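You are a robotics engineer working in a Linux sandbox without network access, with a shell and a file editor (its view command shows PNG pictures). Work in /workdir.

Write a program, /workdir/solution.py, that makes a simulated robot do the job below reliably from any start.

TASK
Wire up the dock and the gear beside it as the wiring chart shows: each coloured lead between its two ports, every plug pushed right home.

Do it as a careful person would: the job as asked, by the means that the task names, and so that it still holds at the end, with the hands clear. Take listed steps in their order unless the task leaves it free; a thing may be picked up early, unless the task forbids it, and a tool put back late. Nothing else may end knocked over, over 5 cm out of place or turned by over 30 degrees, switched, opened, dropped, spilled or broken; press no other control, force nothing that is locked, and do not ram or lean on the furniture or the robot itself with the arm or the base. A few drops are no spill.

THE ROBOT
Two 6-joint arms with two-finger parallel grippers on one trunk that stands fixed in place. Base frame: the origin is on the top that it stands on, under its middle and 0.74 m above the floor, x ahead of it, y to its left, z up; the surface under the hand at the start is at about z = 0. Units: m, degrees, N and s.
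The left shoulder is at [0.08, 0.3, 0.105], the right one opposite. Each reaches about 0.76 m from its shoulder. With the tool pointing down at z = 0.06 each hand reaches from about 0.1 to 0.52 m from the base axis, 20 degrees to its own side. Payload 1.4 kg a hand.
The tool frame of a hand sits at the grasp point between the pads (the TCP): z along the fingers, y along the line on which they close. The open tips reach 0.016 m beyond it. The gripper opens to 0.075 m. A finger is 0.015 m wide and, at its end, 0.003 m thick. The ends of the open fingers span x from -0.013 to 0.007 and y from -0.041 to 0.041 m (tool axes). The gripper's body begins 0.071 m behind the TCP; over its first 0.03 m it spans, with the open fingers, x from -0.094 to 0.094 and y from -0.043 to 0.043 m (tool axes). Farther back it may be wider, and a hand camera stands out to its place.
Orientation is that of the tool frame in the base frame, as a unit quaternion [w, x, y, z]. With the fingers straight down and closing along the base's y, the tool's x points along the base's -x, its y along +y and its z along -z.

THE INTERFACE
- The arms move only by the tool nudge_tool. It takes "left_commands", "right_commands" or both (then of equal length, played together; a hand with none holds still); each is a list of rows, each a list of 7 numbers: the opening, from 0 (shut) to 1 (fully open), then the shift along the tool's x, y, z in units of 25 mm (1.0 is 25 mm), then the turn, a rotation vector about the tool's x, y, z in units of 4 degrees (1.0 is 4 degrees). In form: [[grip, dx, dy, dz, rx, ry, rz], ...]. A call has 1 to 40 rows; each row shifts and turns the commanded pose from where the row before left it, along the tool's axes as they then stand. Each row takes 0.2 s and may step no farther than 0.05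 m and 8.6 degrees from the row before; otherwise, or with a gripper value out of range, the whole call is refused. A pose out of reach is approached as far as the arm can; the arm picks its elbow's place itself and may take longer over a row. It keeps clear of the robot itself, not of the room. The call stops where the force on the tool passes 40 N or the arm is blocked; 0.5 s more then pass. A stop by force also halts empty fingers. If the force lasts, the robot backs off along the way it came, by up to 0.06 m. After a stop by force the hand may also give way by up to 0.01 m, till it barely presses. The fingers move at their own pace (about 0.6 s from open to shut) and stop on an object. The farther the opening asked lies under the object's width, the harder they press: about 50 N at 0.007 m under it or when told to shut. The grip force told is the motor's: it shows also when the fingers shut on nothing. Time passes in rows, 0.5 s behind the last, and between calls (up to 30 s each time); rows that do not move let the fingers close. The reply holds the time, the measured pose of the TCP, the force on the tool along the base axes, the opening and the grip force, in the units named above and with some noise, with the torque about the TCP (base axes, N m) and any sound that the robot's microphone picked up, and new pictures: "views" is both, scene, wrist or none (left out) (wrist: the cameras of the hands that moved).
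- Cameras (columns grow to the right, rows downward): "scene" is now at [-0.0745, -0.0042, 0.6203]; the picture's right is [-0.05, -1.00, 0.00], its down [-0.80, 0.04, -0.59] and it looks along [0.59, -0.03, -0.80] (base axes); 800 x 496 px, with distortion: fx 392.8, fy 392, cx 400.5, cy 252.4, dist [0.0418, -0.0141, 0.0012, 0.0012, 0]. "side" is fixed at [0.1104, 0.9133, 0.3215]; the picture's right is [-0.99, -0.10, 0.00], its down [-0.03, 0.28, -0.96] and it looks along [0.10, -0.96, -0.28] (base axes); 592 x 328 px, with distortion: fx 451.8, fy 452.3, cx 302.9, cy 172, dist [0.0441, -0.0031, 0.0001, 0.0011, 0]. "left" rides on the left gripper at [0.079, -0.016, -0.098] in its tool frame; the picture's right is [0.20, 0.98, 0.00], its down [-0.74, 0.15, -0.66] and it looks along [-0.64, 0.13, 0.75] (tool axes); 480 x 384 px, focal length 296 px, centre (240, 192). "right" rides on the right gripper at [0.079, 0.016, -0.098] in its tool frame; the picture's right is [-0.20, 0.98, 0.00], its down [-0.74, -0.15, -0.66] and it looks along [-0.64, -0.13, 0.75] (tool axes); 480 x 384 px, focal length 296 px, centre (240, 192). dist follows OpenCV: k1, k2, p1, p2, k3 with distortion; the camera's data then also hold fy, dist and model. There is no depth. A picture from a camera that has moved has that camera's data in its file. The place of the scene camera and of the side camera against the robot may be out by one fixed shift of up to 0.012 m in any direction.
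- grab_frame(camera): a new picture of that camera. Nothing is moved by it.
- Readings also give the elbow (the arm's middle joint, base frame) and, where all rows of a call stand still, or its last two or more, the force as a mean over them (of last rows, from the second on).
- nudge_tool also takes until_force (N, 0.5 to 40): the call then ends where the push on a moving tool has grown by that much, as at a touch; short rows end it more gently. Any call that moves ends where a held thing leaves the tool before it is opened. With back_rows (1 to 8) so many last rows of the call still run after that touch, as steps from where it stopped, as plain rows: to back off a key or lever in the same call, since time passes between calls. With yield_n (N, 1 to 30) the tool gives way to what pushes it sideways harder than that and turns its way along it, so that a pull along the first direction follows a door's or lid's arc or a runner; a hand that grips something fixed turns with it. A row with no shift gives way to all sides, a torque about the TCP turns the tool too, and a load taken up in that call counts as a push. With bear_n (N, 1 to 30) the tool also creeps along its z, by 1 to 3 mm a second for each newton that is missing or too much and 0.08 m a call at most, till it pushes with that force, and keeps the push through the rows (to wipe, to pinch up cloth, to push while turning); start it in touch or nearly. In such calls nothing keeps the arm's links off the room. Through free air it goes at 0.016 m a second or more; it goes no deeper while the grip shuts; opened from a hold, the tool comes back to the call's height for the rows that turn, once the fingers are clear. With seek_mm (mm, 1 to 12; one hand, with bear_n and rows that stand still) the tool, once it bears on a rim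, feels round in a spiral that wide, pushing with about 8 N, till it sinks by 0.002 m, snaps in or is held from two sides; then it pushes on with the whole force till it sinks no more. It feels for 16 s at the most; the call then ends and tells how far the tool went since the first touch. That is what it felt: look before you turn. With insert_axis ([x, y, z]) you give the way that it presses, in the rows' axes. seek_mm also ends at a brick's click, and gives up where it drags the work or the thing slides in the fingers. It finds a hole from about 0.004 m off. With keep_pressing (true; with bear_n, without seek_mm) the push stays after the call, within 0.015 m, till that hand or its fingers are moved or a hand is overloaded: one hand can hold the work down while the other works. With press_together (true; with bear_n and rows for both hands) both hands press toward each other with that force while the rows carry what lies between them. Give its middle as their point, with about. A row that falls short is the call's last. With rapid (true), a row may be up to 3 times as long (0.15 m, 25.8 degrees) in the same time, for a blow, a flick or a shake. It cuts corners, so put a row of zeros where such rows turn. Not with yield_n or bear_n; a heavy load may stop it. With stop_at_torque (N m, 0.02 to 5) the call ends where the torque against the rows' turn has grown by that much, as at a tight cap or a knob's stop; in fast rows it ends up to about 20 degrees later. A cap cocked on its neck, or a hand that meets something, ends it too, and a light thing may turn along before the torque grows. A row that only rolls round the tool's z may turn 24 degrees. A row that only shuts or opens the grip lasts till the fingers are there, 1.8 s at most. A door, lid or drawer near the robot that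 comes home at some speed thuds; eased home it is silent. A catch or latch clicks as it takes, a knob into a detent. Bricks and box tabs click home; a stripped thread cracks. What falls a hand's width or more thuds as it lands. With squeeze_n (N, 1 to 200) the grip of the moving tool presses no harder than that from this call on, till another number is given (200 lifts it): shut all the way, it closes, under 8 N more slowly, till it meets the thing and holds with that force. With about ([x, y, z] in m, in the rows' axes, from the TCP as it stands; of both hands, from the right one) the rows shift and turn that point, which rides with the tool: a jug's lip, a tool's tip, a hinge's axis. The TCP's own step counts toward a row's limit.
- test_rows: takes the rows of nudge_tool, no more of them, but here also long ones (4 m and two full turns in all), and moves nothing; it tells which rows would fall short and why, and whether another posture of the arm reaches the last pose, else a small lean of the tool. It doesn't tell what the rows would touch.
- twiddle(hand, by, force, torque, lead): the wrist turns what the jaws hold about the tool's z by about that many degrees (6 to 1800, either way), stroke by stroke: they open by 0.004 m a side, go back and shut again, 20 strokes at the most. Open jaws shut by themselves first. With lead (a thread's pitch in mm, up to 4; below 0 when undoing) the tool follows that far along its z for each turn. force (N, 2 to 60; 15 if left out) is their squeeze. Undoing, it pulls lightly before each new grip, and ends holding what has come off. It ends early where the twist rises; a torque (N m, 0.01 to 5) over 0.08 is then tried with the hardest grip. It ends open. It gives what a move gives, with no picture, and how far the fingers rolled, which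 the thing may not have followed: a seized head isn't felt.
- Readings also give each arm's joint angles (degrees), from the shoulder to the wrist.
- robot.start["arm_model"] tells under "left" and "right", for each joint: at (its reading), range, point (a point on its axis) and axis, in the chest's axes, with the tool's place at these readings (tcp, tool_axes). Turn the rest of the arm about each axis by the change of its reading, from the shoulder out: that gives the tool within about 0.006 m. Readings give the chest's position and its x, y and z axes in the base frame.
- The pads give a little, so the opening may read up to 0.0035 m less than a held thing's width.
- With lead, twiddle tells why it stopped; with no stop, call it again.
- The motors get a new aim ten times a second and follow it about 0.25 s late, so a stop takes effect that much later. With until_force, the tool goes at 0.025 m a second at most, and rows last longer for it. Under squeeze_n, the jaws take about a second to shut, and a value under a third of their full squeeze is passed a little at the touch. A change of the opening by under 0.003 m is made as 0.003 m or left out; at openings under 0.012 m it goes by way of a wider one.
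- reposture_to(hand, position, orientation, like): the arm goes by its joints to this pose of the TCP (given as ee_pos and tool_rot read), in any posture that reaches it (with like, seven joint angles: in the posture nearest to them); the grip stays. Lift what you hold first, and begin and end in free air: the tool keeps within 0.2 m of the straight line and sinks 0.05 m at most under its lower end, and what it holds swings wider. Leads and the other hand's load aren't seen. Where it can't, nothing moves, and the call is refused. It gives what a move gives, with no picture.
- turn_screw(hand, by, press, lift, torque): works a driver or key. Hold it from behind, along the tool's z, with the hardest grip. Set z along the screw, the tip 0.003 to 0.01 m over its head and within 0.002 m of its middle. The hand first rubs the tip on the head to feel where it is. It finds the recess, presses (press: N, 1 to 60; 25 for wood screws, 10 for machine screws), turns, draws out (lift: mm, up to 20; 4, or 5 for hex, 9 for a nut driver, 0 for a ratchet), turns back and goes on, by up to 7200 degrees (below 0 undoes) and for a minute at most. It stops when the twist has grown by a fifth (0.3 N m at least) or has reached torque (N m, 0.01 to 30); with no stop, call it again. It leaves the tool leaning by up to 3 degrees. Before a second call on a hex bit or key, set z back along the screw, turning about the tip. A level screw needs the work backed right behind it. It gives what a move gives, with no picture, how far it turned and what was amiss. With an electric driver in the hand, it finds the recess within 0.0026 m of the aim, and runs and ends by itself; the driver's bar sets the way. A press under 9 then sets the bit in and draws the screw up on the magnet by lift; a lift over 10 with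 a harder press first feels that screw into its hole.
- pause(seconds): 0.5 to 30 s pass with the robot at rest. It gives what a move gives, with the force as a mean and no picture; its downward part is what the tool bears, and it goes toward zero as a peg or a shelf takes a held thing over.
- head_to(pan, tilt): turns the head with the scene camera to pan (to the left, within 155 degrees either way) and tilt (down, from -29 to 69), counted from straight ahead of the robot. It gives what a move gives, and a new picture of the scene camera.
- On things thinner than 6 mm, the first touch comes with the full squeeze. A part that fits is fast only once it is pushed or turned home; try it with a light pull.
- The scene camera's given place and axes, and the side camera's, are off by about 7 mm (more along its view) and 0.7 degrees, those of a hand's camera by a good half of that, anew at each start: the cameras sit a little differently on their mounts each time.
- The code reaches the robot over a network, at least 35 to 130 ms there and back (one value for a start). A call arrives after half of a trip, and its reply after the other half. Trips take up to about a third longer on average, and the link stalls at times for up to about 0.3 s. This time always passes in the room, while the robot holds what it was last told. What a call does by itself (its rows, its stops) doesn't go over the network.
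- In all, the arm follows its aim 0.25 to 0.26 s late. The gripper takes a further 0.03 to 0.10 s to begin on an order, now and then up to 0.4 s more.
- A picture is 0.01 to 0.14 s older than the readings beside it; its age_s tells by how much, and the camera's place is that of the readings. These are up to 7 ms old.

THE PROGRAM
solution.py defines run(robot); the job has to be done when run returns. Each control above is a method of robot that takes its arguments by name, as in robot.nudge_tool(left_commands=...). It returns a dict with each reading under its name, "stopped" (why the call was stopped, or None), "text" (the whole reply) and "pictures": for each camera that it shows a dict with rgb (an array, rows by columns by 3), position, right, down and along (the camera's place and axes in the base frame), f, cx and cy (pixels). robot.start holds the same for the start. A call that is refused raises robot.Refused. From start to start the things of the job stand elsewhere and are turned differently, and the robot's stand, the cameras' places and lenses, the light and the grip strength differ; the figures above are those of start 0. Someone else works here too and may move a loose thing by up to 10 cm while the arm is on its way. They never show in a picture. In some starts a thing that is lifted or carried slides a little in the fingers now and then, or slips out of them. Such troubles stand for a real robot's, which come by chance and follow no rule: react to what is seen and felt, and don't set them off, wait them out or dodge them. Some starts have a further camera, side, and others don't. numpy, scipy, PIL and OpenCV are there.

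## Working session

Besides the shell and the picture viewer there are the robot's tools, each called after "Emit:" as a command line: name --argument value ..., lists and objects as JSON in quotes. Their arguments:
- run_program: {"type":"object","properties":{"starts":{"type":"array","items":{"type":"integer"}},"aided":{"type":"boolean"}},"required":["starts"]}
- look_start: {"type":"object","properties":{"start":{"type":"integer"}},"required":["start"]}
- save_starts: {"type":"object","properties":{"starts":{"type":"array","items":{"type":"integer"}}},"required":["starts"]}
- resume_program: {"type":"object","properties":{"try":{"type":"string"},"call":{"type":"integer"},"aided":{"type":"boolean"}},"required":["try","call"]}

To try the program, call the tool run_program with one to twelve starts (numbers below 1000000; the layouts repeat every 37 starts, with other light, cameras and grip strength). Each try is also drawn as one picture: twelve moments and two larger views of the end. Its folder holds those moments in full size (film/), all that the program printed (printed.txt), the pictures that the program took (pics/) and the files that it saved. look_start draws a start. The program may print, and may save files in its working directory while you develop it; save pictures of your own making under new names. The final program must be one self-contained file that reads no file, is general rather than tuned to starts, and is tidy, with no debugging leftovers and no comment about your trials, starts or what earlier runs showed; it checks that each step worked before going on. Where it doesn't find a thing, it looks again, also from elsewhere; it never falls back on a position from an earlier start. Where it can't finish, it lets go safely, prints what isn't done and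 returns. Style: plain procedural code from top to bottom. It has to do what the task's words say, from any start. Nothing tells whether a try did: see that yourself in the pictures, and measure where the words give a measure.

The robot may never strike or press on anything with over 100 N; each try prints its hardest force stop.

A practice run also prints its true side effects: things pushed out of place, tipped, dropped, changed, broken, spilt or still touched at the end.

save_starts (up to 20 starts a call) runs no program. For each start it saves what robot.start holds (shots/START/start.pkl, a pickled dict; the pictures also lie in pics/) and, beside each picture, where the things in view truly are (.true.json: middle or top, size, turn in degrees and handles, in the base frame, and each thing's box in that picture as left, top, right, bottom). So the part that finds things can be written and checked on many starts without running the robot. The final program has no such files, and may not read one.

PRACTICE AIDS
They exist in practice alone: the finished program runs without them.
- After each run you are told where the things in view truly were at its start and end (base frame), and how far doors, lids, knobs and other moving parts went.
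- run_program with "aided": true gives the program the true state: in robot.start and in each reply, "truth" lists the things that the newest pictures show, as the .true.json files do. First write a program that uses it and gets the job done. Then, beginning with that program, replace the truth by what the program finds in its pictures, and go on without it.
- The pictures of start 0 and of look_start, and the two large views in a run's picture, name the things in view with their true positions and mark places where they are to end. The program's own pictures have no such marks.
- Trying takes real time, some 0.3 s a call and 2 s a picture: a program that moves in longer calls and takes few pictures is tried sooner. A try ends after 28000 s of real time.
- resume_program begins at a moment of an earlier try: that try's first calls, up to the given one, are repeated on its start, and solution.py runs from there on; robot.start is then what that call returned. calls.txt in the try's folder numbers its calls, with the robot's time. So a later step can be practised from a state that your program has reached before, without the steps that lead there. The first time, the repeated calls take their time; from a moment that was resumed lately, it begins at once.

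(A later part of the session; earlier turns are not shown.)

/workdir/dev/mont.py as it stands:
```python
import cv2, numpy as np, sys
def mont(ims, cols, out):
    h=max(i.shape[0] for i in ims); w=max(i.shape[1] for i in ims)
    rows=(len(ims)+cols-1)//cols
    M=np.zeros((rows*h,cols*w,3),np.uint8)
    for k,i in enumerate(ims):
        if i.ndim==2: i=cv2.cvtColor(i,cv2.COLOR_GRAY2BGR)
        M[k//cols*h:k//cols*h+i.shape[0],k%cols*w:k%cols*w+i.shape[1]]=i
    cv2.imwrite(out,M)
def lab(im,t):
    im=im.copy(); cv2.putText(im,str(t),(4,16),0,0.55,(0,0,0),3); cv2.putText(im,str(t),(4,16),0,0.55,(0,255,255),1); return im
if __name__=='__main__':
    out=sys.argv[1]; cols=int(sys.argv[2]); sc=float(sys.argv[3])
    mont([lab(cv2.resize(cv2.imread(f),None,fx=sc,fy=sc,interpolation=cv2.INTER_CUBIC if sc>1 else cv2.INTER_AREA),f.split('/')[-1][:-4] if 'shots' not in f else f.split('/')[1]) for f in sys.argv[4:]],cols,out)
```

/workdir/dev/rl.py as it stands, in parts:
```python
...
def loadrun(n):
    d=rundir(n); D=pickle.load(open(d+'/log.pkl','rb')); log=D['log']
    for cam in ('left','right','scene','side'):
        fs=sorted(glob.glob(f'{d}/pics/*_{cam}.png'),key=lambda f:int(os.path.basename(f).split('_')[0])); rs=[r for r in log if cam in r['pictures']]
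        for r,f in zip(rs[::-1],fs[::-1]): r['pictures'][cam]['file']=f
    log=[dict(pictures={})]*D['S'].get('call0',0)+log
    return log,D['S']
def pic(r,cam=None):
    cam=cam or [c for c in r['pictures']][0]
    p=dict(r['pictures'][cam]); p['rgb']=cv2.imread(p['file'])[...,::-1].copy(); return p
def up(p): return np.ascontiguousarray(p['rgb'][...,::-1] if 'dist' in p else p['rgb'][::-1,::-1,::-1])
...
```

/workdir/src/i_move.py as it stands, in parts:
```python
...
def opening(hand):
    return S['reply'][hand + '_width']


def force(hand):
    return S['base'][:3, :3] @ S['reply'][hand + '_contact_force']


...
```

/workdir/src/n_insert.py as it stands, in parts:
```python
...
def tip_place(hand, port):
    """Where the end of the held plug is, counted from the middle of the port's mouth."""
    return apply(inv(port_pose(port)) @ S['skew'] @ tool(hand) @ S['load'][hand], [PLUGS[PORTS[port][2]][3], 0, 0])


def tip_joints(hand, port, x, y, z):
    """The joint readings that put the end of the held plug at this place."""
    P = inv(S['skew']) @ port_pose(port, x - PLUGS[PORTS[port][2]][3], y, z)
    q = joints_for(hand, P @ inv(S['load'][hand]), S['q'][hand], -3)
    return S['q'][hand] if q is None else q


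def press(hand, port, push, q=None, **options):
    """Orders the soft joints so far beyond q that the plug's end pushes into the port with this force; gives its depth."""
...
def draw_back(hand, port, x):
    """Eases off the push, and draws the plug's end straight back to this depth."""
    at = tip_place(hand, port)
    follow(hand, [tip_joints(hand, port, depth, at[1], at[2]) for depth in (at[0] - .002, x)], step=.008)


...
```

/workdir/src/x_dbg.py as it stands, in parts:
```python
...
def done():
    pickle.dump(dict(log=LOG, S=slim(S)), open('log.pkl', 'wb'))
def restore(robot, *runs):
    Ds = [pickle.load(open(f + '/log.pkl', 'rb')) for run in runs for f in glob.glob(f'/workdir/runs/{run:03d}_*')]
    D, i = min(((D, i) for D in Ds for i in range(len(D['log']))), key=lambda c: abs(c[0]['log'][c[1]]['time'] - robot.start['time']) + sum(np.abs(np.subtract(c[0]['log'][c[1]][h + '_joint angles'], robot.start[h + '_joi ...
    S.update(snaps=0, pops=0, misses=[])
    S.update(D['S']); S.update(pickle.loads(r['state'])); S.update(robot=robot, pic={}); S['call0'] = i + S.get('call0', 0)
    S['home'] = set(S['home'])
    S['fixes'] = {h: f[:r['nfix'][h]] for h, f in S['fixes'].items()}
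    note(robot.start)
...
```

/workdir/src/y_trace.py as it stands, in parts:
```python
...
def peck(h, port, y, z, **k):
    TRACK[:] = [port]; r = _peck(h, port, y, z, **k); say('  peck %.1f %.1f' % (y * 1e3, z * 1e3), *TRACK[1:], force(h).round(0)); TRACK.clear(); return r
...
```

```bash
cd /workdir; cat src/x_dbg.py src/y_trace.py src/t2.py src/t3.py src/t4.py; cat an lg; cat dev/st.py dev/gp.py dev/two.py dev/ed.py
```

```text
import pickle, glob, time, sys
np.set_printoptions(precision=4, suppress=True, linewidth=170)
LOG = []
OUT = open('dbg.txt', 'w')
def say(*a): print(len(LOG) - 1 + S.get('call0', 0), *a, file=OUT, flush=True)
def slim(o):
    if isinstance(o, dict): return {k: slim(v) for k, v in o.items() if k not in ('rgb', 'maps', 'view', 'robot', 'reply', 'pic')}
    if isinstance(o, (list, tuple)): return type(o)(slim(v) for v in o)
    return o
_note = note
def note(reply):
    r = dict(reply); r['pictures'] = slim(reply['pictures'])
    r['state'] = pickle.dumps(slim({k: v for k, v in S.items() if k not in ('told', 'fixes')})); r['nfix'] = {h: len(f) for h, f in S['fixes'].items()}; r['aim'] = dict(S.get('aim', {})); LOG.append(r)
    for l in reply['text'].split('\n'):
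        k = l.split(':')[0]
        if not (l == 'heard: snap' or k.startswith(('left_', 'right_', 'chest', 'head', 'time', 'picture')) or 'joints allow' in k or 'so far' in k): say('   >>', l[:300])
    return _note(reply)
def show(h, tag=''):
    T = tool(h); r = S['reply']; R = T[:3, :3]
    say(tag, 'p', (T[:3, 3] * 1000).round(1), 'tilt %.1f roll %.1f yaw %.1f' % tuple(np.degrees([np.arcsin(-R[2, 0]), np.arcsin(R[2, 1]), np.arctan2(-R[0, 1], R[1, 1])])), 'F', r[h + '_contact_force'], 'w', r[h + '_width'], r[h + '_gripper_force'])
def done():
    pickle.dump(dict(log=LOG, S=slim(S)), open('log.pkl', 'wb'))
def restore(robot, *runs):
    Ds = [pickle.load(open(f + '/log.pkl', 'rb')) for run in runs for f in glob.glob(f'/workdir/runs/{run:03d}_*')]
    D, i = min(((D, i) for D in Ds for i in range(len(D['log']))), key=lambda c: abs(c[0]['log'][c[1]]['time'] - robot.start['time']) + sum(np.abs(np.subtract(c[0]['log'][c[1]][h + '_joint angles'], robot.start[h + '_joint angles'])).sum() for h in HANDS)); r = D['log'][i]
    S.update(snaps=0, pops=0, misses=[])
    S.update(D['S']); S.update(pickle.loads(r['state'])); S.update(robot=robot, pic={}); S['call0'] = i + S.get('call0', 0)
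    S['home'] = set(S['home'])
    S['fixes'] = {h: f[:r['nfix'][h]] for h, f in S['fixes'].items()}
    note(robot.start)
def desc(P):
    R = P[:3, :3]; return '%s yaw %.1f pitch %.1f roll %.1f' % ((P[:3, 3] * 1000).round(1), heading(R[:, 0]), np.degrees(np.arcsin(R[2, 0])), np.degrees(np.arcsin(R[2, 1])))
def tr(name='plug'):
    return [(t['centre'], t.get('yaw'), t.get('tilt')) for t in S['reply'].get('truth', []) if name in t['name']]
def _fmt(v):
    if isinstance(v, np.ndarray) and v.shape == (4, 4): return desc(v)
    if isinstance(v, dict) and 'P' in v: return '%s %s sure %.2f' % (v.get('colour'), desc(v['P']), v.get('sure', -1))
    if isinstance(v, dict): return 'dict'
    if isinstance(v, float): return '%.4f' % v
    if isinstance(v, list): return 'list%d' % len(v)
    return str(v)[:60]
def _trace(name, after=None):
    f = globals()[name]
    def g(*a, **k):
        t0 = time.process_time(); r = f(*a, **k)
        say(name, *[_fmt(x) for x in a if not isinstance(x, (np.ndarray, dict, list))], '->', _fmt(r), after(r, *a, **k) if after else '', 't %.0f' % S['reply']['time'], 'cpu %.1f' % (time.process_time() - t0) if time.process_time() - t0 > 3 else '')
        return r
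    globals()[name] = g
def true_plugs(colour):
    out = []
    for t in S['reply'].get('truth', []):
        if t['name'] == colour + ' plug': out.append((np.round(apply(S['base'], t['centre']) * 1000).astype(int).tolist(), t.get('yaw', 0) + 90, t.get('tilt')))
    return out
_trace('get_ready'); _trace('choose_plug', lambda r, v: r and r['ports']); _trace('pass_on'); _trace('carry'); _trace('take_in_two_grips',lambda r,h,p,T,w,g,pl:desc(g)+' off %s'%(gap(pl['T'],tool(h))[:3]*1000).round(1)); _trace('put_away'); _trace('drag_cord'); _trace('plug_in'); _trace('push_anew'); _trace('look_at_port'); _trace('press_again'); _trace('search_desk')
_trace('look_closely', lambda r, h, p: r and 'clutter %s%s' % (crowding(r), ''.join('x%d' % (c * 1000) for c in crossings(r)[::8])))
_trace('take', lambda r, h, T, w: 'off %s F %s' % ((gap(T, tool(h))[:3] * 1000).round(1), force(h).round(0)))
_trace('rear_rise', lambda r, h, c: 'tilt %.1f tcp in plug %s' % (np.degrees(np.arcsin(S['load'][h][2, 0])), (inv(S['load'][h])[:3, 3] * 1000).round(1)))
_follow = follow
TRACK = []
def follow(h, joints, *a, **k):
    r = _follow(h, joints, *a, **k)
    if TRACK: TRACK.append('%s%s' % ((tip_place(h, TRACK[0]) * 1000).round(1), '' if r else 'STOP'))
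    return r
_peck = peck
def peck(h, port, y, z, **k):
    TRACK[:] = [port]; r = _peck(h, port, y, z, **k); say('  peck %.1f %.1f' % (y * 1e3, z * 1e3), *TRACK[1:], force(h).round(0)); TRACK.clear(); return r
_ff = feel_front
def feel_front(h, port):
    TRACK[:] = [port]; _ff(h, port); say('  feel', *TRACK[1:]); TRACK.clear()
_ph = push_home
def push_home(h, port):
    TRACK[:] = [port]; r = _ph(h, port); say('  push', r, *TRACK[1:]); TRACK.clear(); return r
_cbs = correct_by_sight
def correct_by_sight(h):
    a = S['skew'] @ tool(h) @ S['load'][h]; r = _cbs(h); say('  sight', r, (gap(a, S['skew'] @ tool(h) @ S['load'][h])[:3] * 1000).round(1)); return r
_run, _wire_all = run, wire_all
def wire_all(): _wire_all(24)
def run(robot):
    try: _run(robot)
    finally: done()
def run(robot):
    restore(robot, 25)
    try:
        view = desk_view(0)
        colour = 'black' if len(S['home']) == 6 and 11 in S['home'] else 'purple'
        plugs = find_plugs(view, colour)[:2]
        for p in plugs: p['ports'] = ports_for(p, plugs); say(_fmt(p), p['ports'])
        plug = min(plugs, key=lambda p: np.linalg.norm(p['P'][:2, 3] - ([-.222, -.147] if colour == 'black' else [-.18, -.2])))
        wire(plug, view)
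        check_ports(range(12), view)
        desk_view(0)
    finally: done()
def run(robot):
    restore(robot, 23)
    try:
        hand = 'left'; view = hand_view(hand, np.array([-.127, .34]), .12)
        plug = min(find_plugs(view, 'green'), key=lambda p: np.linalg.norm(p['P'][:2, 3] - [-.127, .34])); say(desc(plug['P']))
        plan = next(direct_plans('green', plug['P'], [hand])); T = plan['T']
        travel(hand, joints_for(hand, over(T)), plan['width'], look=True)
        look_round(35, 55)
        for h in (.015, .006, 0):
            slide(hand, over(T, h), look=True); say(h, gap(over(T, h), tool(hand))[:3] * 1000)
        follow(hand, [], 0, hold=4, look=True)
        look_round(35, 55)
        slide(hand, over(T, .04), look=True)
    finally: done()
#!/usr/bin/env python3
# an RUN[_START] [from to]: one line for each plug, with only what was unusual
import re,sys,glob
run=sys.argv[1]; lo,hi=map(int,sys.argv[2:4]) if len(sys.argv)>2 else (0,10**6)
for f in sorted(glob.glob(f'/workdir/runs/{int(run.split("_")[0]):03d}_start{run.split("_")[1] if "_" in run else "*"}/dbg.txt')):
    out=[]; cur=''; n=0; plain=0; odd=False
    def flush():
        global cur,odd,plain
        if cur and odd: out.append(cur)
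        elif cur: plain+=1
        cur=''; odd=False
    for l in open(f):
        w=l.split(); i=int(w[0]) if w[0].lstrip('-').isdigit() else -1
        if not lo<=i<=hi: continue
        v=[list(map(float,x.split())) for x in re.findall(r'\[([-\d\. ]+)\]',l)]
        k=w[1]; res=l.split('->')[1].split()[0] if '->' in l else ''
        pos=lambda:'(%d,%d,%d)'%(v[0][0],v[0][1],float(l.split('yaw')[1].split()[0]))
        if k in('choose_plug','search_desk'):
            flush(); cur=f'{i} '+('SEARCH ' if k[0]=='s' else '')+(res if res=='None' else res+pos()); odd|=res=='None' or k[0]=='s'
        elif k=='look_closely':
            c=l.split('clutter')[1].split()[0] if 'clutter' in l else ''
            cur+=f' L{w[2][0]}{i}'+('-' if res=='None' else (pos() if odd else '')+('' if c=='0' else 'c'+c)); odd|=res=='None'
        elif k=='take':
            cur+=' t'+(res[3:] if res!='None' else '-'); odd|=res=='None'
        elif k=='take_in_two_grips': cur+=' R'+(res[3:] if res!='None' else '-'); odd|=res=='None'
        elif k in('drag_cord','pass_on'): cur+=' '+k[:4].upper()+('-' if res=='None' else pos()); odd=True
        elif k=='peck': n+=1
        elif k=='feel': n=0
        elif k=='push' and w[2]=='False': cur+=f' NOSNAP{i}[%.0f,%.0f,%.0f]'%tuple(v[-1]); odd=True
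        elif k=='push_anew': cur+=' anew'+res[0]; odd=True
        elif k=='plug_in': cur+=f' in{w[2][0]}{w[4]}{res[0]}@{i}p{n}'; odd|=res=='False' or n>3; n=0
        elif k=='look_at_port': cur+=(' ?' if not re.search(r'\?[\dTFN]*$',cur) else '')+(res[0] if res=='True' else w[2]+res[0]); odd|=res!='True'
        elif k=='press_again': cur+=f' PRESS{w[2]}{res[0]}'; odd=True
        elif k=='>>':
            t='POP' if 'pop' in l else 'F40' if 'passed its limit' in l else 'BLOCK' if 'blocked' in l else 'LOST' if 'left the tool' in l else 'reach' if 'out of reach' in l else ' '.join(w[2:8])
            if not cur.endswith(t): cur+=f' {t}{i}' if t!='reach' else ' reach'
            odd=True
        elif k=='get_ready' and res!='None': out.append(l.strip())
    flush(); print('==',f.split('/')[-2],'plain',plain); print('\n'.join(out))
#!/bin/bash
# lg RUN_START [from to]  compact log
d=$(ls -d /workdir/runs/$(printf %03d ${1%_*})_start${1#*_})
awk -v a=${2:-0} -v b=${3:-99999} '$1>=a && $1<=b' $d/dbg.txt | grep -v " sight True" | sed -e 's/ pitch -\?0.0 roll -\?0.0//; s/  */ /g; s/\[ /[/g; s/ \]/]/g; s/\.\]/]/g; s/\. / /g; s/ t [0-9]* *$//' | cut -c1-${W:-170}
import sys; sys.path.insert(0,'/workdir/dev')
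from rl import *
exec(lib())
import time
np.set_printoptions(precision=4, suppress=True, linewidth=170)
_C={}
def state(run,i):
    """S as it was just after call i"""
    if run not in _C: _C.clear(); _C[run]=loadrun(run)
    log,S0=_C[run]; r=log[i]
    S.clear(); S.update(snaps=0,pops=0,misses=[]); S.update(S0); S.update(pickle.loads(r['state'])); S['pic']={}
    S['fixes']={h:f[:r['nfix'][h]] for h,f in S0['fixes'].items()}
    r=dict(r); r['pictures']={c:pic(log[i],c) for c in r['pictures']}; note(r); return log
def scene_view():
    p=S['pic']['scene']; C=S['base']@camera_read(p)
    return make_view(p, C, solid_mask(p, C, HANDS), (S['base'][0, 3] + .04, WALL_Y), (.1, .65), .002)
def desc(P):
    R = P[:3, :3]; return '%s yaw %.1f pitch %.1f roll %.1f' % ((P[:3, 3] * 1000).round(1), heading(R[:, 0]), np.degrees(np.arcsin(R[2, 0])), np.degrees(np.arcsin(R[2, 1])))
def draw_plug(im,p,C,P,size,col=(0,255,255),k=1):
    c=project(p,C,apply(P,CORNERS*np.array(size[:3])/2-[size[0]/2,0,0])); f=lambda q:tuple(np.int32(((q if 'dist' in p else np.array([479,383])-q)+.5)*k*16))
    for i in range(8):
        for j in (1,2,4):
            if i&j==0: cv2.line(im,f(c[i]),f(c[i|j]),col,1,cv2.LINE_AA,4)
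    t=project(p,C,apply(P,[[0,0,0],[size[3],0,0]])); cv2.line(im,f(t[0]),f(t[1]),col,1,cv2.LINE_AA,4)
exec(open('/workdir/dev/st.py').read())
ims=[]
for a in sys.argv[1:]:
    run,i,port=a.split(':'); i=int(i); port=int(port); log=state(run,i); h=[c for c in log[i]['pictures']][0]; p=S['pic'][h]
    fix=locate_camera(p,camera(h),.006,(.002,.01),3); C=fix['C'] if fix else camera(h); k=6
    im=cv2.resize(up(p),None,fx=k,fy=k,interpolation=cv2.INTER_CUBIC); draw_plug(im,p,C,port_pose(port),PLUGS[PORTS[port][2]],k=k)
    x,y=np.int32((np.array([479,383])-project(p,C,apply(port_pose(port),[-.016,0,0]))[0])*k); im=np.pad(im,((180,180),(180,180),(0,0))); ims.append(lab(np.uint8(np.clip(im[y:y+360,x:x+360]*1.5,0,255)),a))
mont(ims,4,'/workdir/v/a.png')
import sys; sys.path.insert(0,'/workdir/dev')
from rl import *
# cols scale run:idx ...
cols=int(sys.argv[1]); sc=float(sys.argv[2]); ims=[]; logs={}
for a in sys.argv[3:]:
    r,i=a.split(':'); i=int(i)
    if r not in logs: logs[r]=loadrun(r)[0]
    while not logs[r][i]['pictures']: i+=1
    im=up(pic(logs[r][i]))
    if im.shape[1]>500: im=im[60:444,160:640]
    ims.append(lab(cv2.resize(im,None,fx=sc,fy=sc,interpolation=cv2.INTER_CUBIC if sc>1 else cv2.INTER_AREA),f'{r}:{i}'))
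mont(ims,cols,'/workdir/v/a.png')
def sub(f,a,b,cnt=1):
    s=open('/workdir/src/'+f).read(); assert a in s,(f,a); open('/workdir/src/'+f,'w').write(s.replace(a,b,cnt))
def cut(f,a,b,new):
    s=open('/workdir/src/'+f).read(); i=s.index(a); j=s.index(b,i) if b else len(s); open('/workdir/src/'+f,'w').write(s[:i]+new+s[j:])
```

```bash
cd /workdir; cat dev/rl.py; for s in 0 4 23 5 8 27; do echo == $s; ./lg 28_$s | grep -E "peck|plug_in|feel" | awk '{ if ($2=="peck") {n++; last=$0; all=all "\n" $0} else if ($2=="plug_in") { if (n>3) print all; print $0; n=0; all=""} }' | cut -c1-150 | head -70; done 2>/dev/null | head -150
```

```text
import glob,pickle,cv2,numpy as np,sys,os
sys.path.insert(0,'/workdir/dev')
from mont import *
def rundir(n):
    n=str(n)
    return f"/workdir/runs/{int(n.split('_')[0]):03d}_start{n.split('_')[1]}" if '_' in n else sorted(glob.glob(f'/workdir/runs/{int(n):03d}_*'))[0]
def loadrun(n):
    d=rundir(n); D=pickle.load(open(d+'/log.pkl','rb')); log=D['log']
    for cam in ('left','right','scene','side'):
        fs=sorted(glob.glob(f'{d}/pics/*_{cam}.png'),key=lambda f:int(os.path.basename(f).split('_')[0])); rs=[r for r in log if cam in r['pictures']]
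        for r,f in zip(rs[::-1],fs[::-1]): r['pictures'][cam]['file']=f
    log=[dict(pictures={})]*D['S'].get('call0',0)+log
    return log,D['S']
def pic(r,cam=None):
    cam=cam or [c for c in r['pictures']][0]
    p=dict(r['pictures'][cam]); p['rgb']=cv2.imread(p['file'])[...,::-1].copy(); return p
def up(p): return np.ascontiguousarray(p['rgb'][...,::-1] if 'dist' in p else p['rgb'][::-1,::-1,::-1])
def lib():
    return ''.join(open(f).read() for f in sorted(glob.glob('/workdir/src/[a-w]_*.py')))
if __name__=='__main__':
    # run cols scale [crop=x0,y0,x1,y1] idx...
    log,_=loadrun(sys.argv[1]); cols=int(sys.argv[2]); sc=float(sys.argv[3]); a=sys.argv[4:]; crop=None
    if a[0].startswith('crop='): crop=list(map(int,a[0][5:].split(','))); a=a[1:]
    idx=[]
    for t in a: idx+=list(range(int(t.split('-')[0]),int(t.split('-')[-1])+1))
    ims=[]
    for i in idx:
        if i>=len(log): continue
        for c in log[i]['pictures']:
            im=up(pic(log[i],c))
            if crop and c in('left','right'): im=im[crop[1]:crop[3],crop[0]:crop[2]]
            k=sc*.6 if c=='scene' and len(idx)>4 and any(cc!='scene' for j in idx if j<len(log) for cc in log[j]['pictures']) else sc
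            ims.append(lab(cv2.resize(im,None,fx=k,fy=k,interpolation=cv2.INTER_CUBIC if k>1 else cv2.INTER_AREA),f'{i} {c[0]}'))
    mont(ims,cols,'/workdir/v/a.png'); print(len(ims))
== 0
86 plug_in right purple 11 -> True
114 plug_in right purple 9 -> True
145 plug_in right black 10 -> True
181 plug_in right black 6 -> True
211 plug_in right yellow 8 -> True
241 plug_in right yellow 5 -> True
348 plug_in left red 7 -> True
396 plug_in left red 4 -> True

425 peck 0.0 0.3 [-5.5 -4 -1.4] [-0.7 -0.3 1.5] [-0 2.4 -1.1] [1.2 1.5 0.2] [-10 -6 -2]
430 peck 0.0 -0.7 [-6.2 -1.4 -0.4] [-1.9 -1.5 -1.3] [0 0 -2.7] [1.7 -1.5 -0.8] [-11 -2 -2]
435 peck 0.0 1.3 [-4.3 -1.1 2.5] [-2.2 -0.2 1.4] [0.1 0.8 -1.3] [1.6 -0.1 0.6] [-7 3 -1]
440 peck 0.0 -1.7 [-3.6 -1.6 -2] [-2 -0.7 -1.7] [0.7 -0.9 -1.8] [3 -3.4 -0.4] [-9 -5 -3]
447 plug_in right black 6 -> True
477 plug_in left blue 3 -> True

500 peck 0.0 0.3 [-8.1 -0.3 -2.3] [-0.2 0.1 0.9] [0.7 -0.3 1.1] [2.1 0.2 2.8] [-8 -2 -2]
505 peck 0.0 -0.7 [-7.8 -0.7 -4] [-1.4 -0.5 -0.3] [-0.4 -0.6 -1.6] [0.8 -1.6 0.3] [-10 -1 2]
510 peck 0.0 1.3 [-4.5 0.2 -1.1] [-1.4 -0.3 2.6] [0 -0.5 0.9] [1.7 0.4 3.4] [2 -0 -2]
515 peck 0.0 -1.7 [-5.9 -1.2 -1.3] [-2.8 0.5 -4] [-0.4 -0.3 -4.2] [0.8 -0.7 -2.5] [-4 1 -2]
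520 peck 0.0 2.3 [-5.2 -0.7 2.9] [-2.3 0.5 1.6] [0.4 -0.2 0.8] [2.6 -1.1 2.7] [-3 0 2]
525 peck 1.1 0.3 [-6.6 1.7 -2.3] [-2.6 1.4 -0.1] [0.2 0 0.1] [2.5 0.1 2.2] [-7 -1 2]
530 peck -1.1 0.3 [-6.4 -1.1 -0.8] [-2.8 -2.3 -1.9] [1.4 -1.1 0.8] [2.8 -2.3 3] [-2 1 0]
538 plug_in left blue 1 -> True
578 plug_in left green 2 -> True
615 plug_in left green 0 -> True
== 4
98 plug_in right purple 11 -> True
134 plug_in right purple 9 -> True
163 plug_in right black 10 -> True

186 peck 0.0 0.3 [-5.8 -1.6 0.4] [-3 -1 -0.6] [-0.8 0.1 -2.3] [0.4 -0.1 -1] [-8 -0 -2]
191 peck 0.0 -0.7 [-3.4 -0.5 0.1] [-1.5 0.9 -0.8] [-1.2 -0.2 -1.9] [0.5 -1 -0.3] [-3 4 4]
196 peck 0.0 1.3 [-1.9 -0.1 2.5] [-2.3 -1.3 1.5] [-1.2 -0.3 1.8] [2.3 -1 4.2] [-11 -4 -6]
201 peck 0.0 -1.7 [-7 -0.7 -1.8] [-1.2 0.3 -3] [-0.9 0.2 -2.8] [0.9 -0.3 -1.7] [-14 -5 -2]
206 peck 0.0 2.3 [-2.9 -0 4.3] [-1.9 0.2 1.8] [-1.3 -0.5 2] [2.7 -1.2 4] [-3 2 -1]
213 plug_in right black 6 -> True
243 plug_in right red 7 -> True
272 plug_in right red 4 -> True
302 plug_in right yellow 8 -> True
331 plug_in right yellow 5 -> True
361 plug_in left blue 3 -> True
396 plug_in left blue 1 -> True
447 plug_in left green 2 -> True
477 plug_in left green 0 -> True
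== 23
88 plug_in right red 7 -> True
118 plug_in right red 4 -> True
155 plug_in right purple 11 -> True
185 plug_in right purple 9 -> True
214 plug_in right yellow 8 -> True
244 plug_in right yellow 5 -> True
274 plug_in left blue 3 -> True

297 peck 0.0 0.3 [-7.3 -0.1 -0.7] [-2.9 1.8 -1] [1 0.2 0.3] [2.7 1.2 2.5] [-3 -2 1]
302 peck 0.0 -0.7 [-7.9 -0.8 -3.3] [-0.6 1.5 -0.7] [-0.6 0.3 -1.7] [0.7 0 0.4] [-9 0 4]
307 peck 0.0 1.3 [-3.9 0.4 1] [-1.7 1.1 1.5] [0.2 -0.3 0.4] [1.8 -0.8 1.8] [-6 1 2]
312 peck 0.0 -1.7 [-7.5 -0.9 -3.6] [-1.7 1.1 -2.4] [-1 1 -4.9] [-0.1 1.7 -3.3] [0 -1 -2]
317 peck 0.0 2.3 [-4.8 1 2.3] [-1.8 -0.1 1.6] [-0.1 -0.5 0.6] [1.8 0.8 2.7] [-7 0 -2]
322 peck 1.1 0.3 [-7.4 1.8 -2] [-2.5 1.4 0.5] [-0.9 1.1 -1.4] [0.4 0.2 0.1] [-11 1 2]
327 peck -1.1 0.3 [-5.1 -2 -0.4] [-3.4 -0.8 -1.7] [0.8 0.7 -0.1] [2.1 -0.1 1.7] [-9 1 -0]
332 peck 0.0 -2.7 [-7.6 -0.1 -6.3] [-1.5 0.7 -1.6] [-1 0.4 -5.9] [-0 -0.4 -4] [-3 0 -1]
337 peck 0.0 3.3 [-6 -1.7 1.6] [-1.3 1.1 3.4] [-0.7 1.7 0.6] [0.8 2 2.5] [-6 -1 -2]
342 peck 1.1 -0.9 [-8.2 -0 -3.4] [-1.1 1.6 -1] [-0.4 1 -1.4] [2.4 -0.4 1.6] [-11 0 2]
347 peck -1.1 -0.9 [-7.5 -2.1 -3.5] [-2 -1.4 -0.9] [-0.4 -0.6 -1.6] [1 -1.9 -0.1] [-9 2 3]
352 peck 1.1 1.5 [-5 1.4 1.7] [-3.4 1.4 -0.6] [0.1 -0.1 0.3] [1.4 -0.8 2] [-2 1 -4]
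357 peck -1.1 1.5 [-5.6 -0.5 0.3] [-1.4 -1.4 2.2] [-0.5 -0.3 0.1] [1.4 0.1 1.8] [-6 1 -1]
359 plug_in left blue 1 -> False

388 peck 0.0 0.3 [-7.8 1.3 -2.1] [-1.4 1.7 0.6] [1.5 -0.6 0.8] [2.6 0.1 2.8] [-8 1 -4]
393 peck 0.0 -0.7 [-7.5 -0.7 -4.5] [-1.7 0.8 0.8] [1.2 0.6 0.6] [2.6 -0.1 3] [-7 1 -3]
398 peck 0.0 1.3 [-5.4 -0.1 -0.3] [-3.3 1 0.4] [0.6 -0.2 1.1] [1.9 -1 3] [-5 1 -2]
403 peck 0.0 -1.7 [-8.1 0.7 -4.5] [-0.6 0.3 -0.4] [-0.4 0.9 -2.1] [0.9 -0.6 0.1] [-16 1 1]
408 peck 0.0 2.3 [-4.5 -0.8 1.7] [-2.9 0.3 1.4] [-0.2 1.2 0.7] [1.3 1.6 2.8] [-7 -0 -3]
413 peck 1.1 0.3 [-8.2 0.3 -3.5] [-1.2 2.7 0.7] [-0.6 2 -2.7] [0.6 3 -1.2] [-8 -1 -2]
418 peck -1.1 0.3 [-5.5 -0.5 0.3] [-3.9 -2.7 -0.9] [-0.7 -0.6 -3.7] [0.4 -1.7 -2.2] [-2 -0 0]
423 peck 0.0 -2.7 [-7.9 0.1 -4.8] [-1.4 1.5 -3.2] [-0.6 -1.1 -4.8] [0.5 0.5 -3.2] [-8 -0 1]
428 peck 0.0 3.3 [-5.8 -0.5 3.7] [-1.9 0.5 2.7] [-0 0.5 1.3] [1.4 -0.8 3.4] [1 1 -3]
433 peck 1.1 -0.9 [-7.4 1.7 -3] [-1.7 0.7 -1.5] [1.5 0.8 0.1] [3 0.7 2.1] [-6 0 2]
440 plug_in left blue 1 -> True
471 plug_in left green 2 -> True
501 plug_in left green 0 -> True
546 plug_in right black 10 -> True
595 plug_in right black 6 -> True
== 5
92 plug_in right purple 11 -> True
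127 plug_in right purple 9 -> True

150 peck 0.0 0.3 [-7.1 0.3 -1] [-1.2 -0.4 1.6] [-0.9 -0 0.7] [2.1 -0.1 3.5] [-6 1 -2]
155 peck 0.0 -0.7 [-6 0.3 -0.7] [-2.2 0.8 -1.3] [-0.9 -0 -2.6] [0.8 0.9 -1.5] [-9 -1 1]
160 peck 0.0 1.3 [-2.8 0.4 2.3] [-1.7 -0.8 1.3] [-0.9 0.2 1] [2.3 0.3 3.4] [-7 1 -2]
165 peck 0.0 -1.7 [-4.6 0.6 -2.3] [-3.6 0.7 -2.1] [-0.6 0.1 -3.5] [1 0.7 -2.1] [-8 0 -1]
170 peck 0.0 2.3 [-2.3 0.4 4.3] [-1.2 -0.3 1.7] [-0.9 0.1 1.8] [3 0.7 3.9] [-11 1 -5]
177 plug_in right black 10 -> True
212 plug_in right black 6 -> True
242 plug_in right yellow 8 -> True
272 plug_in right yellow 5 -> True

304 peck 0.0 0.3 [-7.3 -2.8 -1.1] [-1.6 0 0.6] [0.8 -0.3 -0.4] [2.1 -1.2 1.8] [-7 -3 -5]
309 peck 0.0 -0.7 [-7.4 -2.8 -1.9] [-0.4 0.5 -0.4] [0 0.7 -1.9] [1.5 -0 -0] [-9 -4 -3]
314 peck 0.0 1.3 [-4.6 0.9 2.3] [-3.3 -2.3 -0.1] [0.6 -0.2 -0.3] [2.4 -1.5 1.6] [-10 -4 -5]
319 peck 0.0 -1.7 [-7.8 -2.6 -2.8] [-0.9 0.9 -1.9] [0.9 -0.7 -1.9] [3.2 -1.6 1] [-4 1 0]
326 plug_in right red 7 -> True
356 plug_in left red 4 -> True
385 plug_in left blue 3 -> True
426 plug_in left blue 1 -> True
471 plug_in left green 2 -> True
510 plug_in left green 0 -> True
== 8
103 plug_in right purple 9 -> True
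139 plug_in right purple 11 -> True
168 plug_in right yellow 8 -> True
205 plug_in right yellow 5 -> True
237 plug_in right red 7 -> True

260 peck 0.0 0.3 [-5.6 -1.2 -0.4] [-1.7 -0.4 0.3] [0.4 0.3 0.2] [2.4 -0.6 2.1] [-10 -2 -3]
265 peck 0.0 -0.7 [-7.4 -2.5 -2] [-0.5 0.8 0.5] [0.1 -0.3 -0.9] [2.7 -1 1.9] [-7 0 -1]
270 peck 0.0 1.3 [-6 -2.1 0.4] [-2.5 -0.3 0.5] [0.4 0.6 0.5] [2 -0.8 2] [-5 1 -2]
275 peck 0.0 -1.7 [-8 -1.3 -3.5] [-1.3 0.1 -1.1] [-0.4 -0.1 -4.4] [0.7 -0.8 -3.3] [-7 2 1]
280 peck 0.0 2.3 [-6.4 -0.8 1.5] [-0.6 0.6 3.1] [-0.4 -0.2 1] [1.3 -1.1 3.2] [2 2 -4]
285 peck 1.1 0.3 [-7.9 0.3 0.5] [-1.3 0.5 -0.7] [0.5 0.3 -0.6] [2.8 -0.8 2] [-6 -0 -1]
293 plug_in right red 4 -> True

322 peck 0.0 0.3 [-6 -2.2 0.3] [-3 -0.7 -1.3] [0.4 0.9 -2.3] [1.6 -0.3 -1] [-11 -3 2]
327 peck 0.0 -0.7 [-5 -0.8 1.2] [-3.8 -1.6 -3.3] [0.4 0.1 -3.4] [1.5 -0.2 -1.6] [-4 2 -2]
332 peck 0.0 1.3 [-4.5 -0.6 1] [-2.3 -0.8 0.9] [0.3 -0.3 -0.5] [1.6 -0.6 1.3] [-1 3 -1]
337 peck 0.0 -1.7 [-7.1 -2.7 -2.8] [-1.9 -0.6 -2.6] [0.5 1.2 -4] [1.6 0.4 -2.6] [-7 1 1]
342 peck 0.0 2.3 [-5.3 -0.7 2.7] [-1.4 0.5 1.9] [0.5 0 0.2] [1.5 -0.4 1.4] [-10 -2 -0]
347 peck 1.1 0.3 [-4.2 -0.2 0.3] [-2.8 0 -0.2] [0.4 1.4 -1.6] [1.5 0.3 -0.6] [-5 2 3]
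352 peck -1.1 0.3 [-5.9 -1.9 -0.1] [-1.5 -0.5 0.5] [1.2 -2.4 -0.7] [2.6 -2.8 1.9] [-1 1 -1]
357 peck 0.0 -2.7 [-6.8 -1.1 -3.3] [-0.9 0.3 -3.8] [0.2 0.3 -4.5] [1.4 -0.4 -2.8] [-8 -1 0]
362 peck 0.0 3.3 [-4.8 -0.1 3.1] [-1.4 0.3 4.8] [0.4 0.9 1.4] [1.5 0.1 2.6] [-4 1 2]
367 peck 1.1 -0.9 [-8.6 -0.1 -3.2] [-0.6 1 -0.7] [0.6 1.7 -2] [1.4 0.9 -0.2] [-2 2 0]
372 peck -1.1 -0.9 [-6.5 -2.6 -1.8] [-1.9 -0.5 -1.5] [0.7 -1.1 -2.2] [1.9 -1.4 -0.1] [-9 -3 -1]
377 peck 1.1 1.5 [-6.1 -0.2 0.1] [-0.4 2.2 2.8] [0.4 1.7 0] [1.4 1.5 2] [-6 -2 -2]
382 peck -1.1 1.5 [-7 -2.6 0.8] [-1.2 -0.7 0.5] [0.7 -0.3 0.5] [1.8 -0.7 1.8] [-5 -0 2]
384 plug_in right blue 3 -> False
437 plug_in right black 6 -> True
467 plug_in right green 2 -> True
525 plug_in left green 0 -> True
567 plug_in right blue 3 -> True
602 plug_in right blue 1 -> True
== 27
105 plug_in right purple 9 -> True

135 peck 0.0 0.3 [-7.5 -2.1 -1.9] [-0.6 0.3 1.6] [-0 -0.8 -2.8] [2.4 -2.1 -1.1] [-10 -1 -4]
140 peck 0.0 -0.7 [-2.2 0.5 0.7] [-3.6 -0.8 -0.7] [0 -1.3 -2.8] [1.9 -2.6 -1.2] [-6 2 -3]
145 peck 0.0 1.3 [-4.9 -1.5 1.9] [-1.4 1.5 0.8] [-0.3 -0.9 -2.4] [1.5 -1.6 -0.7] [-5 0 -2]
150 peck 0.0 -1.7 [-3.9 -1 -1.5] [-2.7 -0.6 -2.5] [0.2 -0.3 -2.9] [1.9 -1.4 -0.6] [-5 1 -3]
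```

```bash
cd /workdir; for s in 0 4 23 5 8 27; do ./lg 28_$s | grep -E "peck|plug_in|push" | python3 -c "
import sys,re
last=None;push=None
for l in sys.stdin:
    w=l.split(); v=[list(map(float,x.split())) for x in re.findall(r'\[([-\d\. ]+)\]',l)]
    if w[1]=='peck': last=v
    elif w[1]=='push': push=v
    elif w[1]=='plug_in' and w[-1]=='True':
        print('$s',w[2][0],w[4],'adv',last[2][0],'pk',last[3][0],'push',[x[0] for x in push if len(x)==3])
"; done | sort -k3,3n | grep -E "^[0-9]+ [lr] (1|3|4|7|5|10) "
```

```text
0 l 1 adv 1.4 pk 2.8 push [3.7, 4.4, 6.0, 8.4, 12.9, 12.0, 9.1, 8.4]
23 l 1 adv 1.5 pk 3.0 push [3.5, 5.3, 7.4, 11.7, 11.5, 9.2, 8.2]
4 l 1 adv 1.3 pk 3.6 push [4.3, 6.2, 7.5, 11.8, 11.6, 9.5, 8.5]
5 l 1 adv 1.6 pk 3.0 push [3.8, 5.5, 7.6, 11.9, 11.6, 9.3, 8.3]
8 r 1 adv 0.6 pk 2.7 push [4.2, 6.4, 8.5, 13.0, 12.8, 9.9, 8.4]
0 l 3 adv 1.4 pk 2.9 push [4.5, 5.9, 7.2, 12.1, 12.0, 9.4, 8.1]
23 l 3 adv 0.8 pk 3.3 push [4.6, 5.1, 7.2, 11.7, 12.6, 10.1, 9.0]
27 l 3 adv -0.1 pk 3.0 push [5.1, 6.3, 7.9, 12.8, 12.5, 9.3, 8.5]
4 l 3 adv 0.4 pk 3.3 push [4.6, 6.6, 8.4, 13.5, 13.0, 9.4, 8.2]
5 l 3 adv 0.8 pk 3.4 push [5.6, 7.2, 8.9, 13.4, 13.1, 9.9, 9.0]
8 r 3 adv 1.5 pk 3.8 push [5.0, 6.8, 8.2, 12.4, 12.7, 10.0, 9.1]
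0 l 4 adv -0.4 pk 3.0 push [5.3, 6.8, 10.7, 11.6, 8.8, 7.3]
23 r 4 adv 0.3 pk 3.5 push [5.7, 7.9, 9.8, 14.3, 14.1, 10.7, 8.8]
27 r 4 adv 0.3 pk 3.0 push [4.8, 6.9, 8.9, 13.1, 13.3, 10.1, 8.4]
27 r 4 adv 1.3 pk 2.8 push [6.5, 7.6, 9.2, 11.2, 15.0, 14.2, 10.9, 9.4]
4 r 4 adv 1.1 pk 4.4 push [7.2, 8.7, 13.0, 13.6, 10.3, 9.5]
5 l 4 adv 1.1 pk 3.1 push [4.2, 4.9, 7.2, 12.4, 12.1, 9.7, 8.5]
8 r 4 adv 0.5 pk 2.8 push [4.3, 6.3, 7.6, 10.4, 12.7, 11.9, 9.0, 7.9]
0 r 5 adv 1.2 pk 4.1 push [8.2, 11.2, 13.5, 18.3, 18.1, 14.1, 12.8]
23 r 5 adv 1.3 pk 4.4 push [7.3, 10.1, 12.1, 16.4, 16.2, 13.3, 11.6]
27 r 5 adv 1.8 pk 4.6 push [6.5, 10.0, 12.7, 17.0, 17.0, 14.1, 12.9]
4 r 5 adv 1.3 pk 4.9 push [9.1, 11.3, 16.0, 16.3, 13.4, 12.5]
5 r 5 adv 1.5 pk 4.4 push [7.2, 10.2, 12.4, 17.2, 17.3, 14.4, 12.5]
8 r 5 adv 2.0 pk 4.0 push [5.0, 7.5, 10.4, 14.1, 17.2, 16.0, 13.7, 12.7]
0 l 7 adv 0.8 pk 3.8 push [6.0, 7.9, 9.9, 13.8, 13.9, 10.1, 8.9]
23 r 7 adv 1.0 pk 3.4 push [4.4, 6.1, 7.8, 11.5, 12.5, 10.1, 9.0]
27 r 7 adv -0.1 pk 2.7 push [3.3, 4.3, 6.1, 11.6, 11.7, 8.6, 7.9]
4 r 7 adv 1.5 pk 3.1 push [4.1, 6.2, 7.9, 12.1, 11.8, 9.3, 8.3]
5 r 7 adv 0.9 pk 3.2 push [4.6, 6.4, 8.1, 12.6, 12.7, 9.9, 9.1]
8 r 7 adv -0.2 pk 2.8 push [3.8, 4.3, 5.9, 7.7, 11.1, 13.1, 12.1, 9.4, 8.6]
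0 r 10 adv 1.8 pk 3.7 push [4.2, 5.9, 7.3, 8.9, 13.1, 12.4, 9.7, 9.0]
23 r 10 adv 1.8 pk 3.5 push [4.1, 5.5, 7.3, 9.3, 13.7, 12.8, 10.5, 9.4]
27 r 10 adv 1.0 pk 3.1 push [3.9, 5.9, 7.7, 11.6, 13.6, 12.5, 10.0, 9.4]
4 r 10 adv 2.0 pk 4.3 push [6.2, 7.5, 9.0, 12.3, 12.9, 10.8, 9.7]
5 r 10 adv -0.9 pk 3.0 push [4.2, 6.2, 8.7, 13.3, 12.7, 9.7, 8.6]
```

```bash
cd /workdir; ./lg 28_23 285 297; ./lg 28_8 310 322; cat > src/t5.py <<'E'
def run(robot):
    restore(robot, 28)
    try:
        hand = list(S['load'])[0]; port = 1 if hand == 'left' else 3
        for y, z in ((0, 4), (0, -4), (0, .3), (3, 0), (0, .3), (0, 1), (0, 3), (0, -.3), (-1, .5), (0, -3), (1, .5), (0, .3)):
            peck(hand, port, y / 1000, z / 1000, look=True)
            across = tip_place(hand, port)[1:]
            out = [press(hand, port, push, tip_joints(hand, port, tip_place(hand, port)[0], *across)) for push in (10, 13)]
            say('     then', np.round(np.array(out) * 1000, 1), (tip_place(hand, port) * 1000).round(1), force(hand).round(0), opening(hand))
            draw_back(hand, port, -.004)
    finally: done()
E
./mk t5.py
```

```text
287 rear_rise left blue -> 0.0010 tilt 45.2 tcp in plug [-26 0 11.2]
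293 feel [-9 0.3 5.8] [0 -1.9 14.2] [1.4 -2.1 15.4] [1.6 -2.2 15.6] [-0.9 -3 17.1]
297 peck 0.0 0.3 [-7.3 -0.1 -0.7] [-2.9 1.8 -1] [1 0.2 0.3] [2.7 1.2 2.5] [-3 -2 1]
312 rear_rise right blue -> 0.0055 tilt 45.0 tcp in plug [-28.1 0 12.5]
318 feel [-10.4 -3.3 3.4] [1.5 -0.7 13.7] [9.6 -1.2 21.7] [10.1 -1.7 22.4] [6.8 -1.4 23.6]
322 peck 0.0 0.3 [-6 -2.2 0.3] [-3 -0.7 -1.3] [0.4 0.9 -2.3] [1.6 -0.3 -1] [-11 -3 2]
```

Emit:
resume_program --try "runs/028_start23" --call 293

```text
start 23: the program ran to its end; ended at 525 s after 84 calls; force stops 0; side effects: ow blue lead a is still touched; picture: runs/030_start23/film.png
truly, at the start (base frame, m): green lead middle [0.336, 0.243, 0.003]; green plug middle [0.341, 0.392, 0.006], turned -12.0 degrees; green plug middle [0.39, 0.374, 0.006], turned -12.0 degrees; blue lead middle [0.272, 0.312, 0.003]; blue plug middle [0.245, 0.456, 0.006], turned 1.0 degrees; blue plug middle [0.297, 0.449, 0.006], turned 1.0 degrees; red lead middle [0.382, -0.161, 0.003]; red plug middle [0.351, -0.018, 0.006], turned 2.0 degrees; red plug middle [0.403, -0.024, 0.006], turned 2.0 degrees; yellow lead middle [0.208, -0.02, 0.003]; yellow plug middle [0.26, 0.119, 0.007], turned -31.0 degrees; yellow plug middle [0.301, 0.086, 0.007], turned -31.0 degrees; black lead middle [0.246, -0.404, 0.004]; black plug middle [0.247, -0.257, 0.007], turned -10.0 degrees; black plug middle [0.295, -0.274, 0.007], turned -11.0 degrees; purple lead middle [0.317, -0.33, 0.003]
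truly, at the end (base frame, m): green lead middle [0.336, 0.243, 0.003]; green plug middle [0.341, 0.392, 0.006], turned -12.0 degrees; green plug middle [0.39, 0.374, 0.006], turned -12.0 degrees; blue lead middle [0.314, 0.187, 0.013]; blue plug middle [0.443, 0.275, 0.033], turned -90.0 degrees; blue plug middle [0.455, 0.115, 0.03], turned -90.0 degrees; red lead middle [0.323, -0.039, 0.012]; red plug middle [0.455, 0.065, 0.03], turned -90.0 degrees; red plug middle [0.455, -0.117, 0.03], turned -90.0 degrees; yellow lead middle [0.325, -0.098, 0.014]; yellow plug middle [0.458, 0.015, 0.03], turned -90.0 degrees; yellow plug middle [0.457, -0.202, 0.03], turned -90.0 degrees; black lead middle [0.191, -0.395, 0.003]; black plug middle [0.246, -0.257, 0.007], turned -21.0 degrees; black plug middle [0.254, -0.28, 0.007], turned -19.0 degrees; purple lead middle [0.318, -0.337, 0.015]
```

```bash
cd /workdir; ./lg 30_23 | grep -E "peck|then"
```

```text
297 peck 0.0 4.0 [-7.6 -0.3 2.6] [-1.5 2.2 3.9] [0.5 0.3 1.4] [2 1 3.1] [-1 -1 -4]
299 then [2.6 4.1] [4.1 0.2 4.5] [-14 2 -7] 0.0168
304 peck 0.0 -4.0 [-7.1 0.1 -6.2] [-2 0.8 -3.8] [-0.3 -0.3 -7.8] [0.7 0.2 -6.5] [-10 2 -0]
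306 then [1.2 1.9] [1.9 1.7 -5.6] [-18 -1 2] 0.0168
311 peck 0.0 0.3 [-4.6 -0.3 -0.4] [-1.1 0.9 1.5] [1.4 0.2 0.6] [2.9 0 3.1] [-12 3 -4]
313 then [3.8 4.6] [4.6 1.7 4.5] [-10 1 -4] 0.0168
318 peck 3.0 0.0 [-6.7 2.6 -2.1] [-1.2 4.1 0.6] [-0.5 2.9 -1.8] [0.8 3.5 -0] [-9 0 -0]
320 then [1.4 2.1] [2.1 3.2 1.2] [-16 2 -6] 0.0168
325 peck 0.0 0.3 [-6.7 -1.6 -2.2] [-2.1 0.6 0.1] [1 1.6 1] [2.5 -0.2 3.4] [-10 2 -5]
327 then [3.7 4.2] [4.2 -0.2 4.2] [-16 2 -4] 0.0168
332 peck 0.0 1.0 [-6.8 0.6 -1.3] [-1.3 -0.2 2] [-0.2 0.1 -1] [0.8 -0.8 1.1] [-4 -1 -3]
334 then [1.4 2] [2 -2 2.1] [-17 2 -5] 0.0168
339 peck 0.0 3.0 [-5.8 -1.3 1.4] [-2.1 1.4 3.4] [-0.3 0.4 1.6] [1.3 -1.1 3.7] [-10 2 -6]
341 then [1.9 2.7] [2.7 -0.3 5] [-11 0 -8] 0.0168
346 peck 0.0 -0.3 [-7 1 -2.5] [-0.9 -2.2 1.5] [0.1 -0.2 0.1] [1.7 -2.2 3.2] [-6 2 -1]
348 then [3.3 4.2] [4.2 -2 4.5] [-16 3 -6] 0.0168
353 peck -1.0 0.5 [-7.3 -1.6 -2.2] [-1.1 -0.7 1.4] [0.7 -0.1 1.2] [2.3 -0.6 3.3] [-11 1 -5]
355 then [3.5 4.3] [4.3 -0.6 4.4] [-15 1 -4] 0.0168
360 peck 0.0 -3.0 [-7.2 -0.8 -4] [-1.5 -0.5 -3.9] [-0.4 1.6 -5] [0.9 1 -3.1] [-14 1 -4]
362 then [1.5 2.1] [2.1 -0.3 -2.1] [-13 2 0] 0.0168
367 peck 1.0 0.5 [-5.7 -0.7 1.7] [-3.3 1.5 -2.2] [1.6 1.4 0.6] [3.1 -0.3 3.1] [-9 2 -4]
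369 then [3.7 4.6] [4.6 -0.7 4.4] [-16 2 -7] 0.0168
374 peck 0.0 0.3 [-5.5 -2.5 -0.9] [-1.5 1.8 1.5] [-0.6 0.5 -1.4] [2.7 -0.7 2.4] [-9 1 -1]
376 then [3.6 4.6] [4.6 -0.4 4.2] [-15 2 -5] 0.0168
```

```bash
cd /workdir; ./an 28_8; ./an 28_27; rm -f v/a.png; python3 - <<'E'
exec(open('/workdir/dev/st.py').read())
ims=[]
for run in ('28_8','28_27'):
    log,_=loadrun(run); idx=[i for i,r in enumerate(log) if 'scene' in r['pictures']]
    print(run,idx)
    for i in (idx[2], idx[-1]): ims.append(lab(up(pic(log[i],'scene')),f'{run}:{i}'))
mont(ims,2,'/workdir/v/a.png')
E
```

```text
== 028_start8 plain 9
64 purple(-10,-199,78) Lr65 t000 PASS- DRAG-
242 red(-150,21,94) Lr243 t167 inr4T@293p6
298 blue(-282,340,75) Lr299c27 t170 R167 inr3F@384p13
472 green(-131,271,88) Ll473c1 t109 PASS(-158,337,30) Ll483(-162,346,63) t109 R109 inl0T@525p3
607 None
612 black(-384,-544,86) Lr616-
621 None
635 SEARCH black(-191,41,164) Lr638-
641 None
642 SEARCH black(-320,-621,164) Lr644-
649 None
662 SEARCH black(-177,145,-153) Lr664-
669 None
692 SEARCH black(5,-517,179) Lr694-
697 None
727 SEARCH black(-297,-429,149) Lr729-
734 None
763 SEARCH black(-286,-570,129) Lr765-
770 black(-388,-547,89) Lr774-
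777 None
804 SEARCH black(-352,-433,107) Lr806-
811 None
825 SEARCH black(-214,497,121) Ll827-
== 028_start27 plain 6
110 red(-77,-57,119) Lr111 t170 R166 inr7T@167p6
244 yellow(-188,32,102) Lr245c0x60 t152 POP251 inr8T@269p1 ?4FTTTT
284 red(-17,-102,47) Lr285c3 t174 R174 NOSNAP360[5,-0,6] anewT inr4T@373p9
408 black(-115,-145,76) Lr409c95x28x32 t019 DRAG(-127,-258,81) Lr420(-186,-231,134)c129x43x47 t022 DRAG(-135,-284,134) Lr430(-111,-212,85)c0x86x90 t118 inr10T@455p1
544 None
549 black(-63,-151,89) Lr552c0x27x31 t019 DRAG(-74,-197,59) Lr561(-108,-182,100)c0x-7x-3 t019 DRAG(-137,-214,30) Lr571(-212,-212,142)c2 t118 R122 inr6T@603p1
608 None
613 blue(-319,250,87) Ll616c2 reach t- R- Ll620(-317,253,85) reach t- R- Ll624(-317,253,85)c11 reach t- R- Ll628(-317,252,85)c5 reach t- R- Ll632(-317,252,85)c7 reach t- R- Ll636(-317,252,85)c9 reach t- R-
644 blue(-319,250,84) Ll647c2 reach t- R- Ll651(-317,252,85) reach t- R- Ll655(-317,252,85) reach t- R- Ll659(-317,252,85)c10 reach t- R- Ll663(-317,252,85)c1 reach t- R- Ll667(-317,253,85) reach t- R-
675 None
678 SEARCH blue(-316,254,85) Ll679(-317,252,85)c5 reach t- R- Ll683(-317,252,85)c3 reach t- R- Ll687(-317,252,85)c14 reach t- R- Ll691(-317,252,85)c2 reach t- R- Ll695(-317,252,84)c2 reach t- R- Ll699(-317,252,85)c3 reach t- R-
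707 None
710 SEARCH blue(-316,253,85) Ll711(-317,253,85)c5 reach t- R- Ll715(-317,252,85)c8 reach t- R- Ll719(-317,252,85) reach t- R- Ll723(-317,252,85)c5 reach t- R- Ll727(-317,252,85) reach t- R- Ll731(-317,252,85) reach t- R-
737 None
738 SEARCH blue(-267,241,86) Ll739(-265,240,84) t170 R170 inl3T@780p3
785 None
790 None reach
850 SEARCH None ?T1FTTTTTTTTTT
869 None reach
945 SEARCH None ?T1FTTTTTTTTTT
964 None
1026 SEARCH None ?T1FTTTTTTTTTT
1045 None
1106 SEARCH None ?T1FTTTTTTTTTT
1125 None reach
1185 SEARCH None ?T1FTTTTTTTTTT
28_8 [0, 7, 8, 64, 76, 108, 144, 173, 210, 242, 298, 393, 442, 472, 530, 572, 607, 612, 621, 641, 649, 669, 697, 734, 770, 777, 811]
28_27 [0, 7, 8, 9, 10, 68, 110, 172, 202, 244, 274, 284, 378, 408, 460, 506, 544, 549, 608, 613, 644, 675, 707, 737, 785, 790, 869, 964, 1045, 1125]
```

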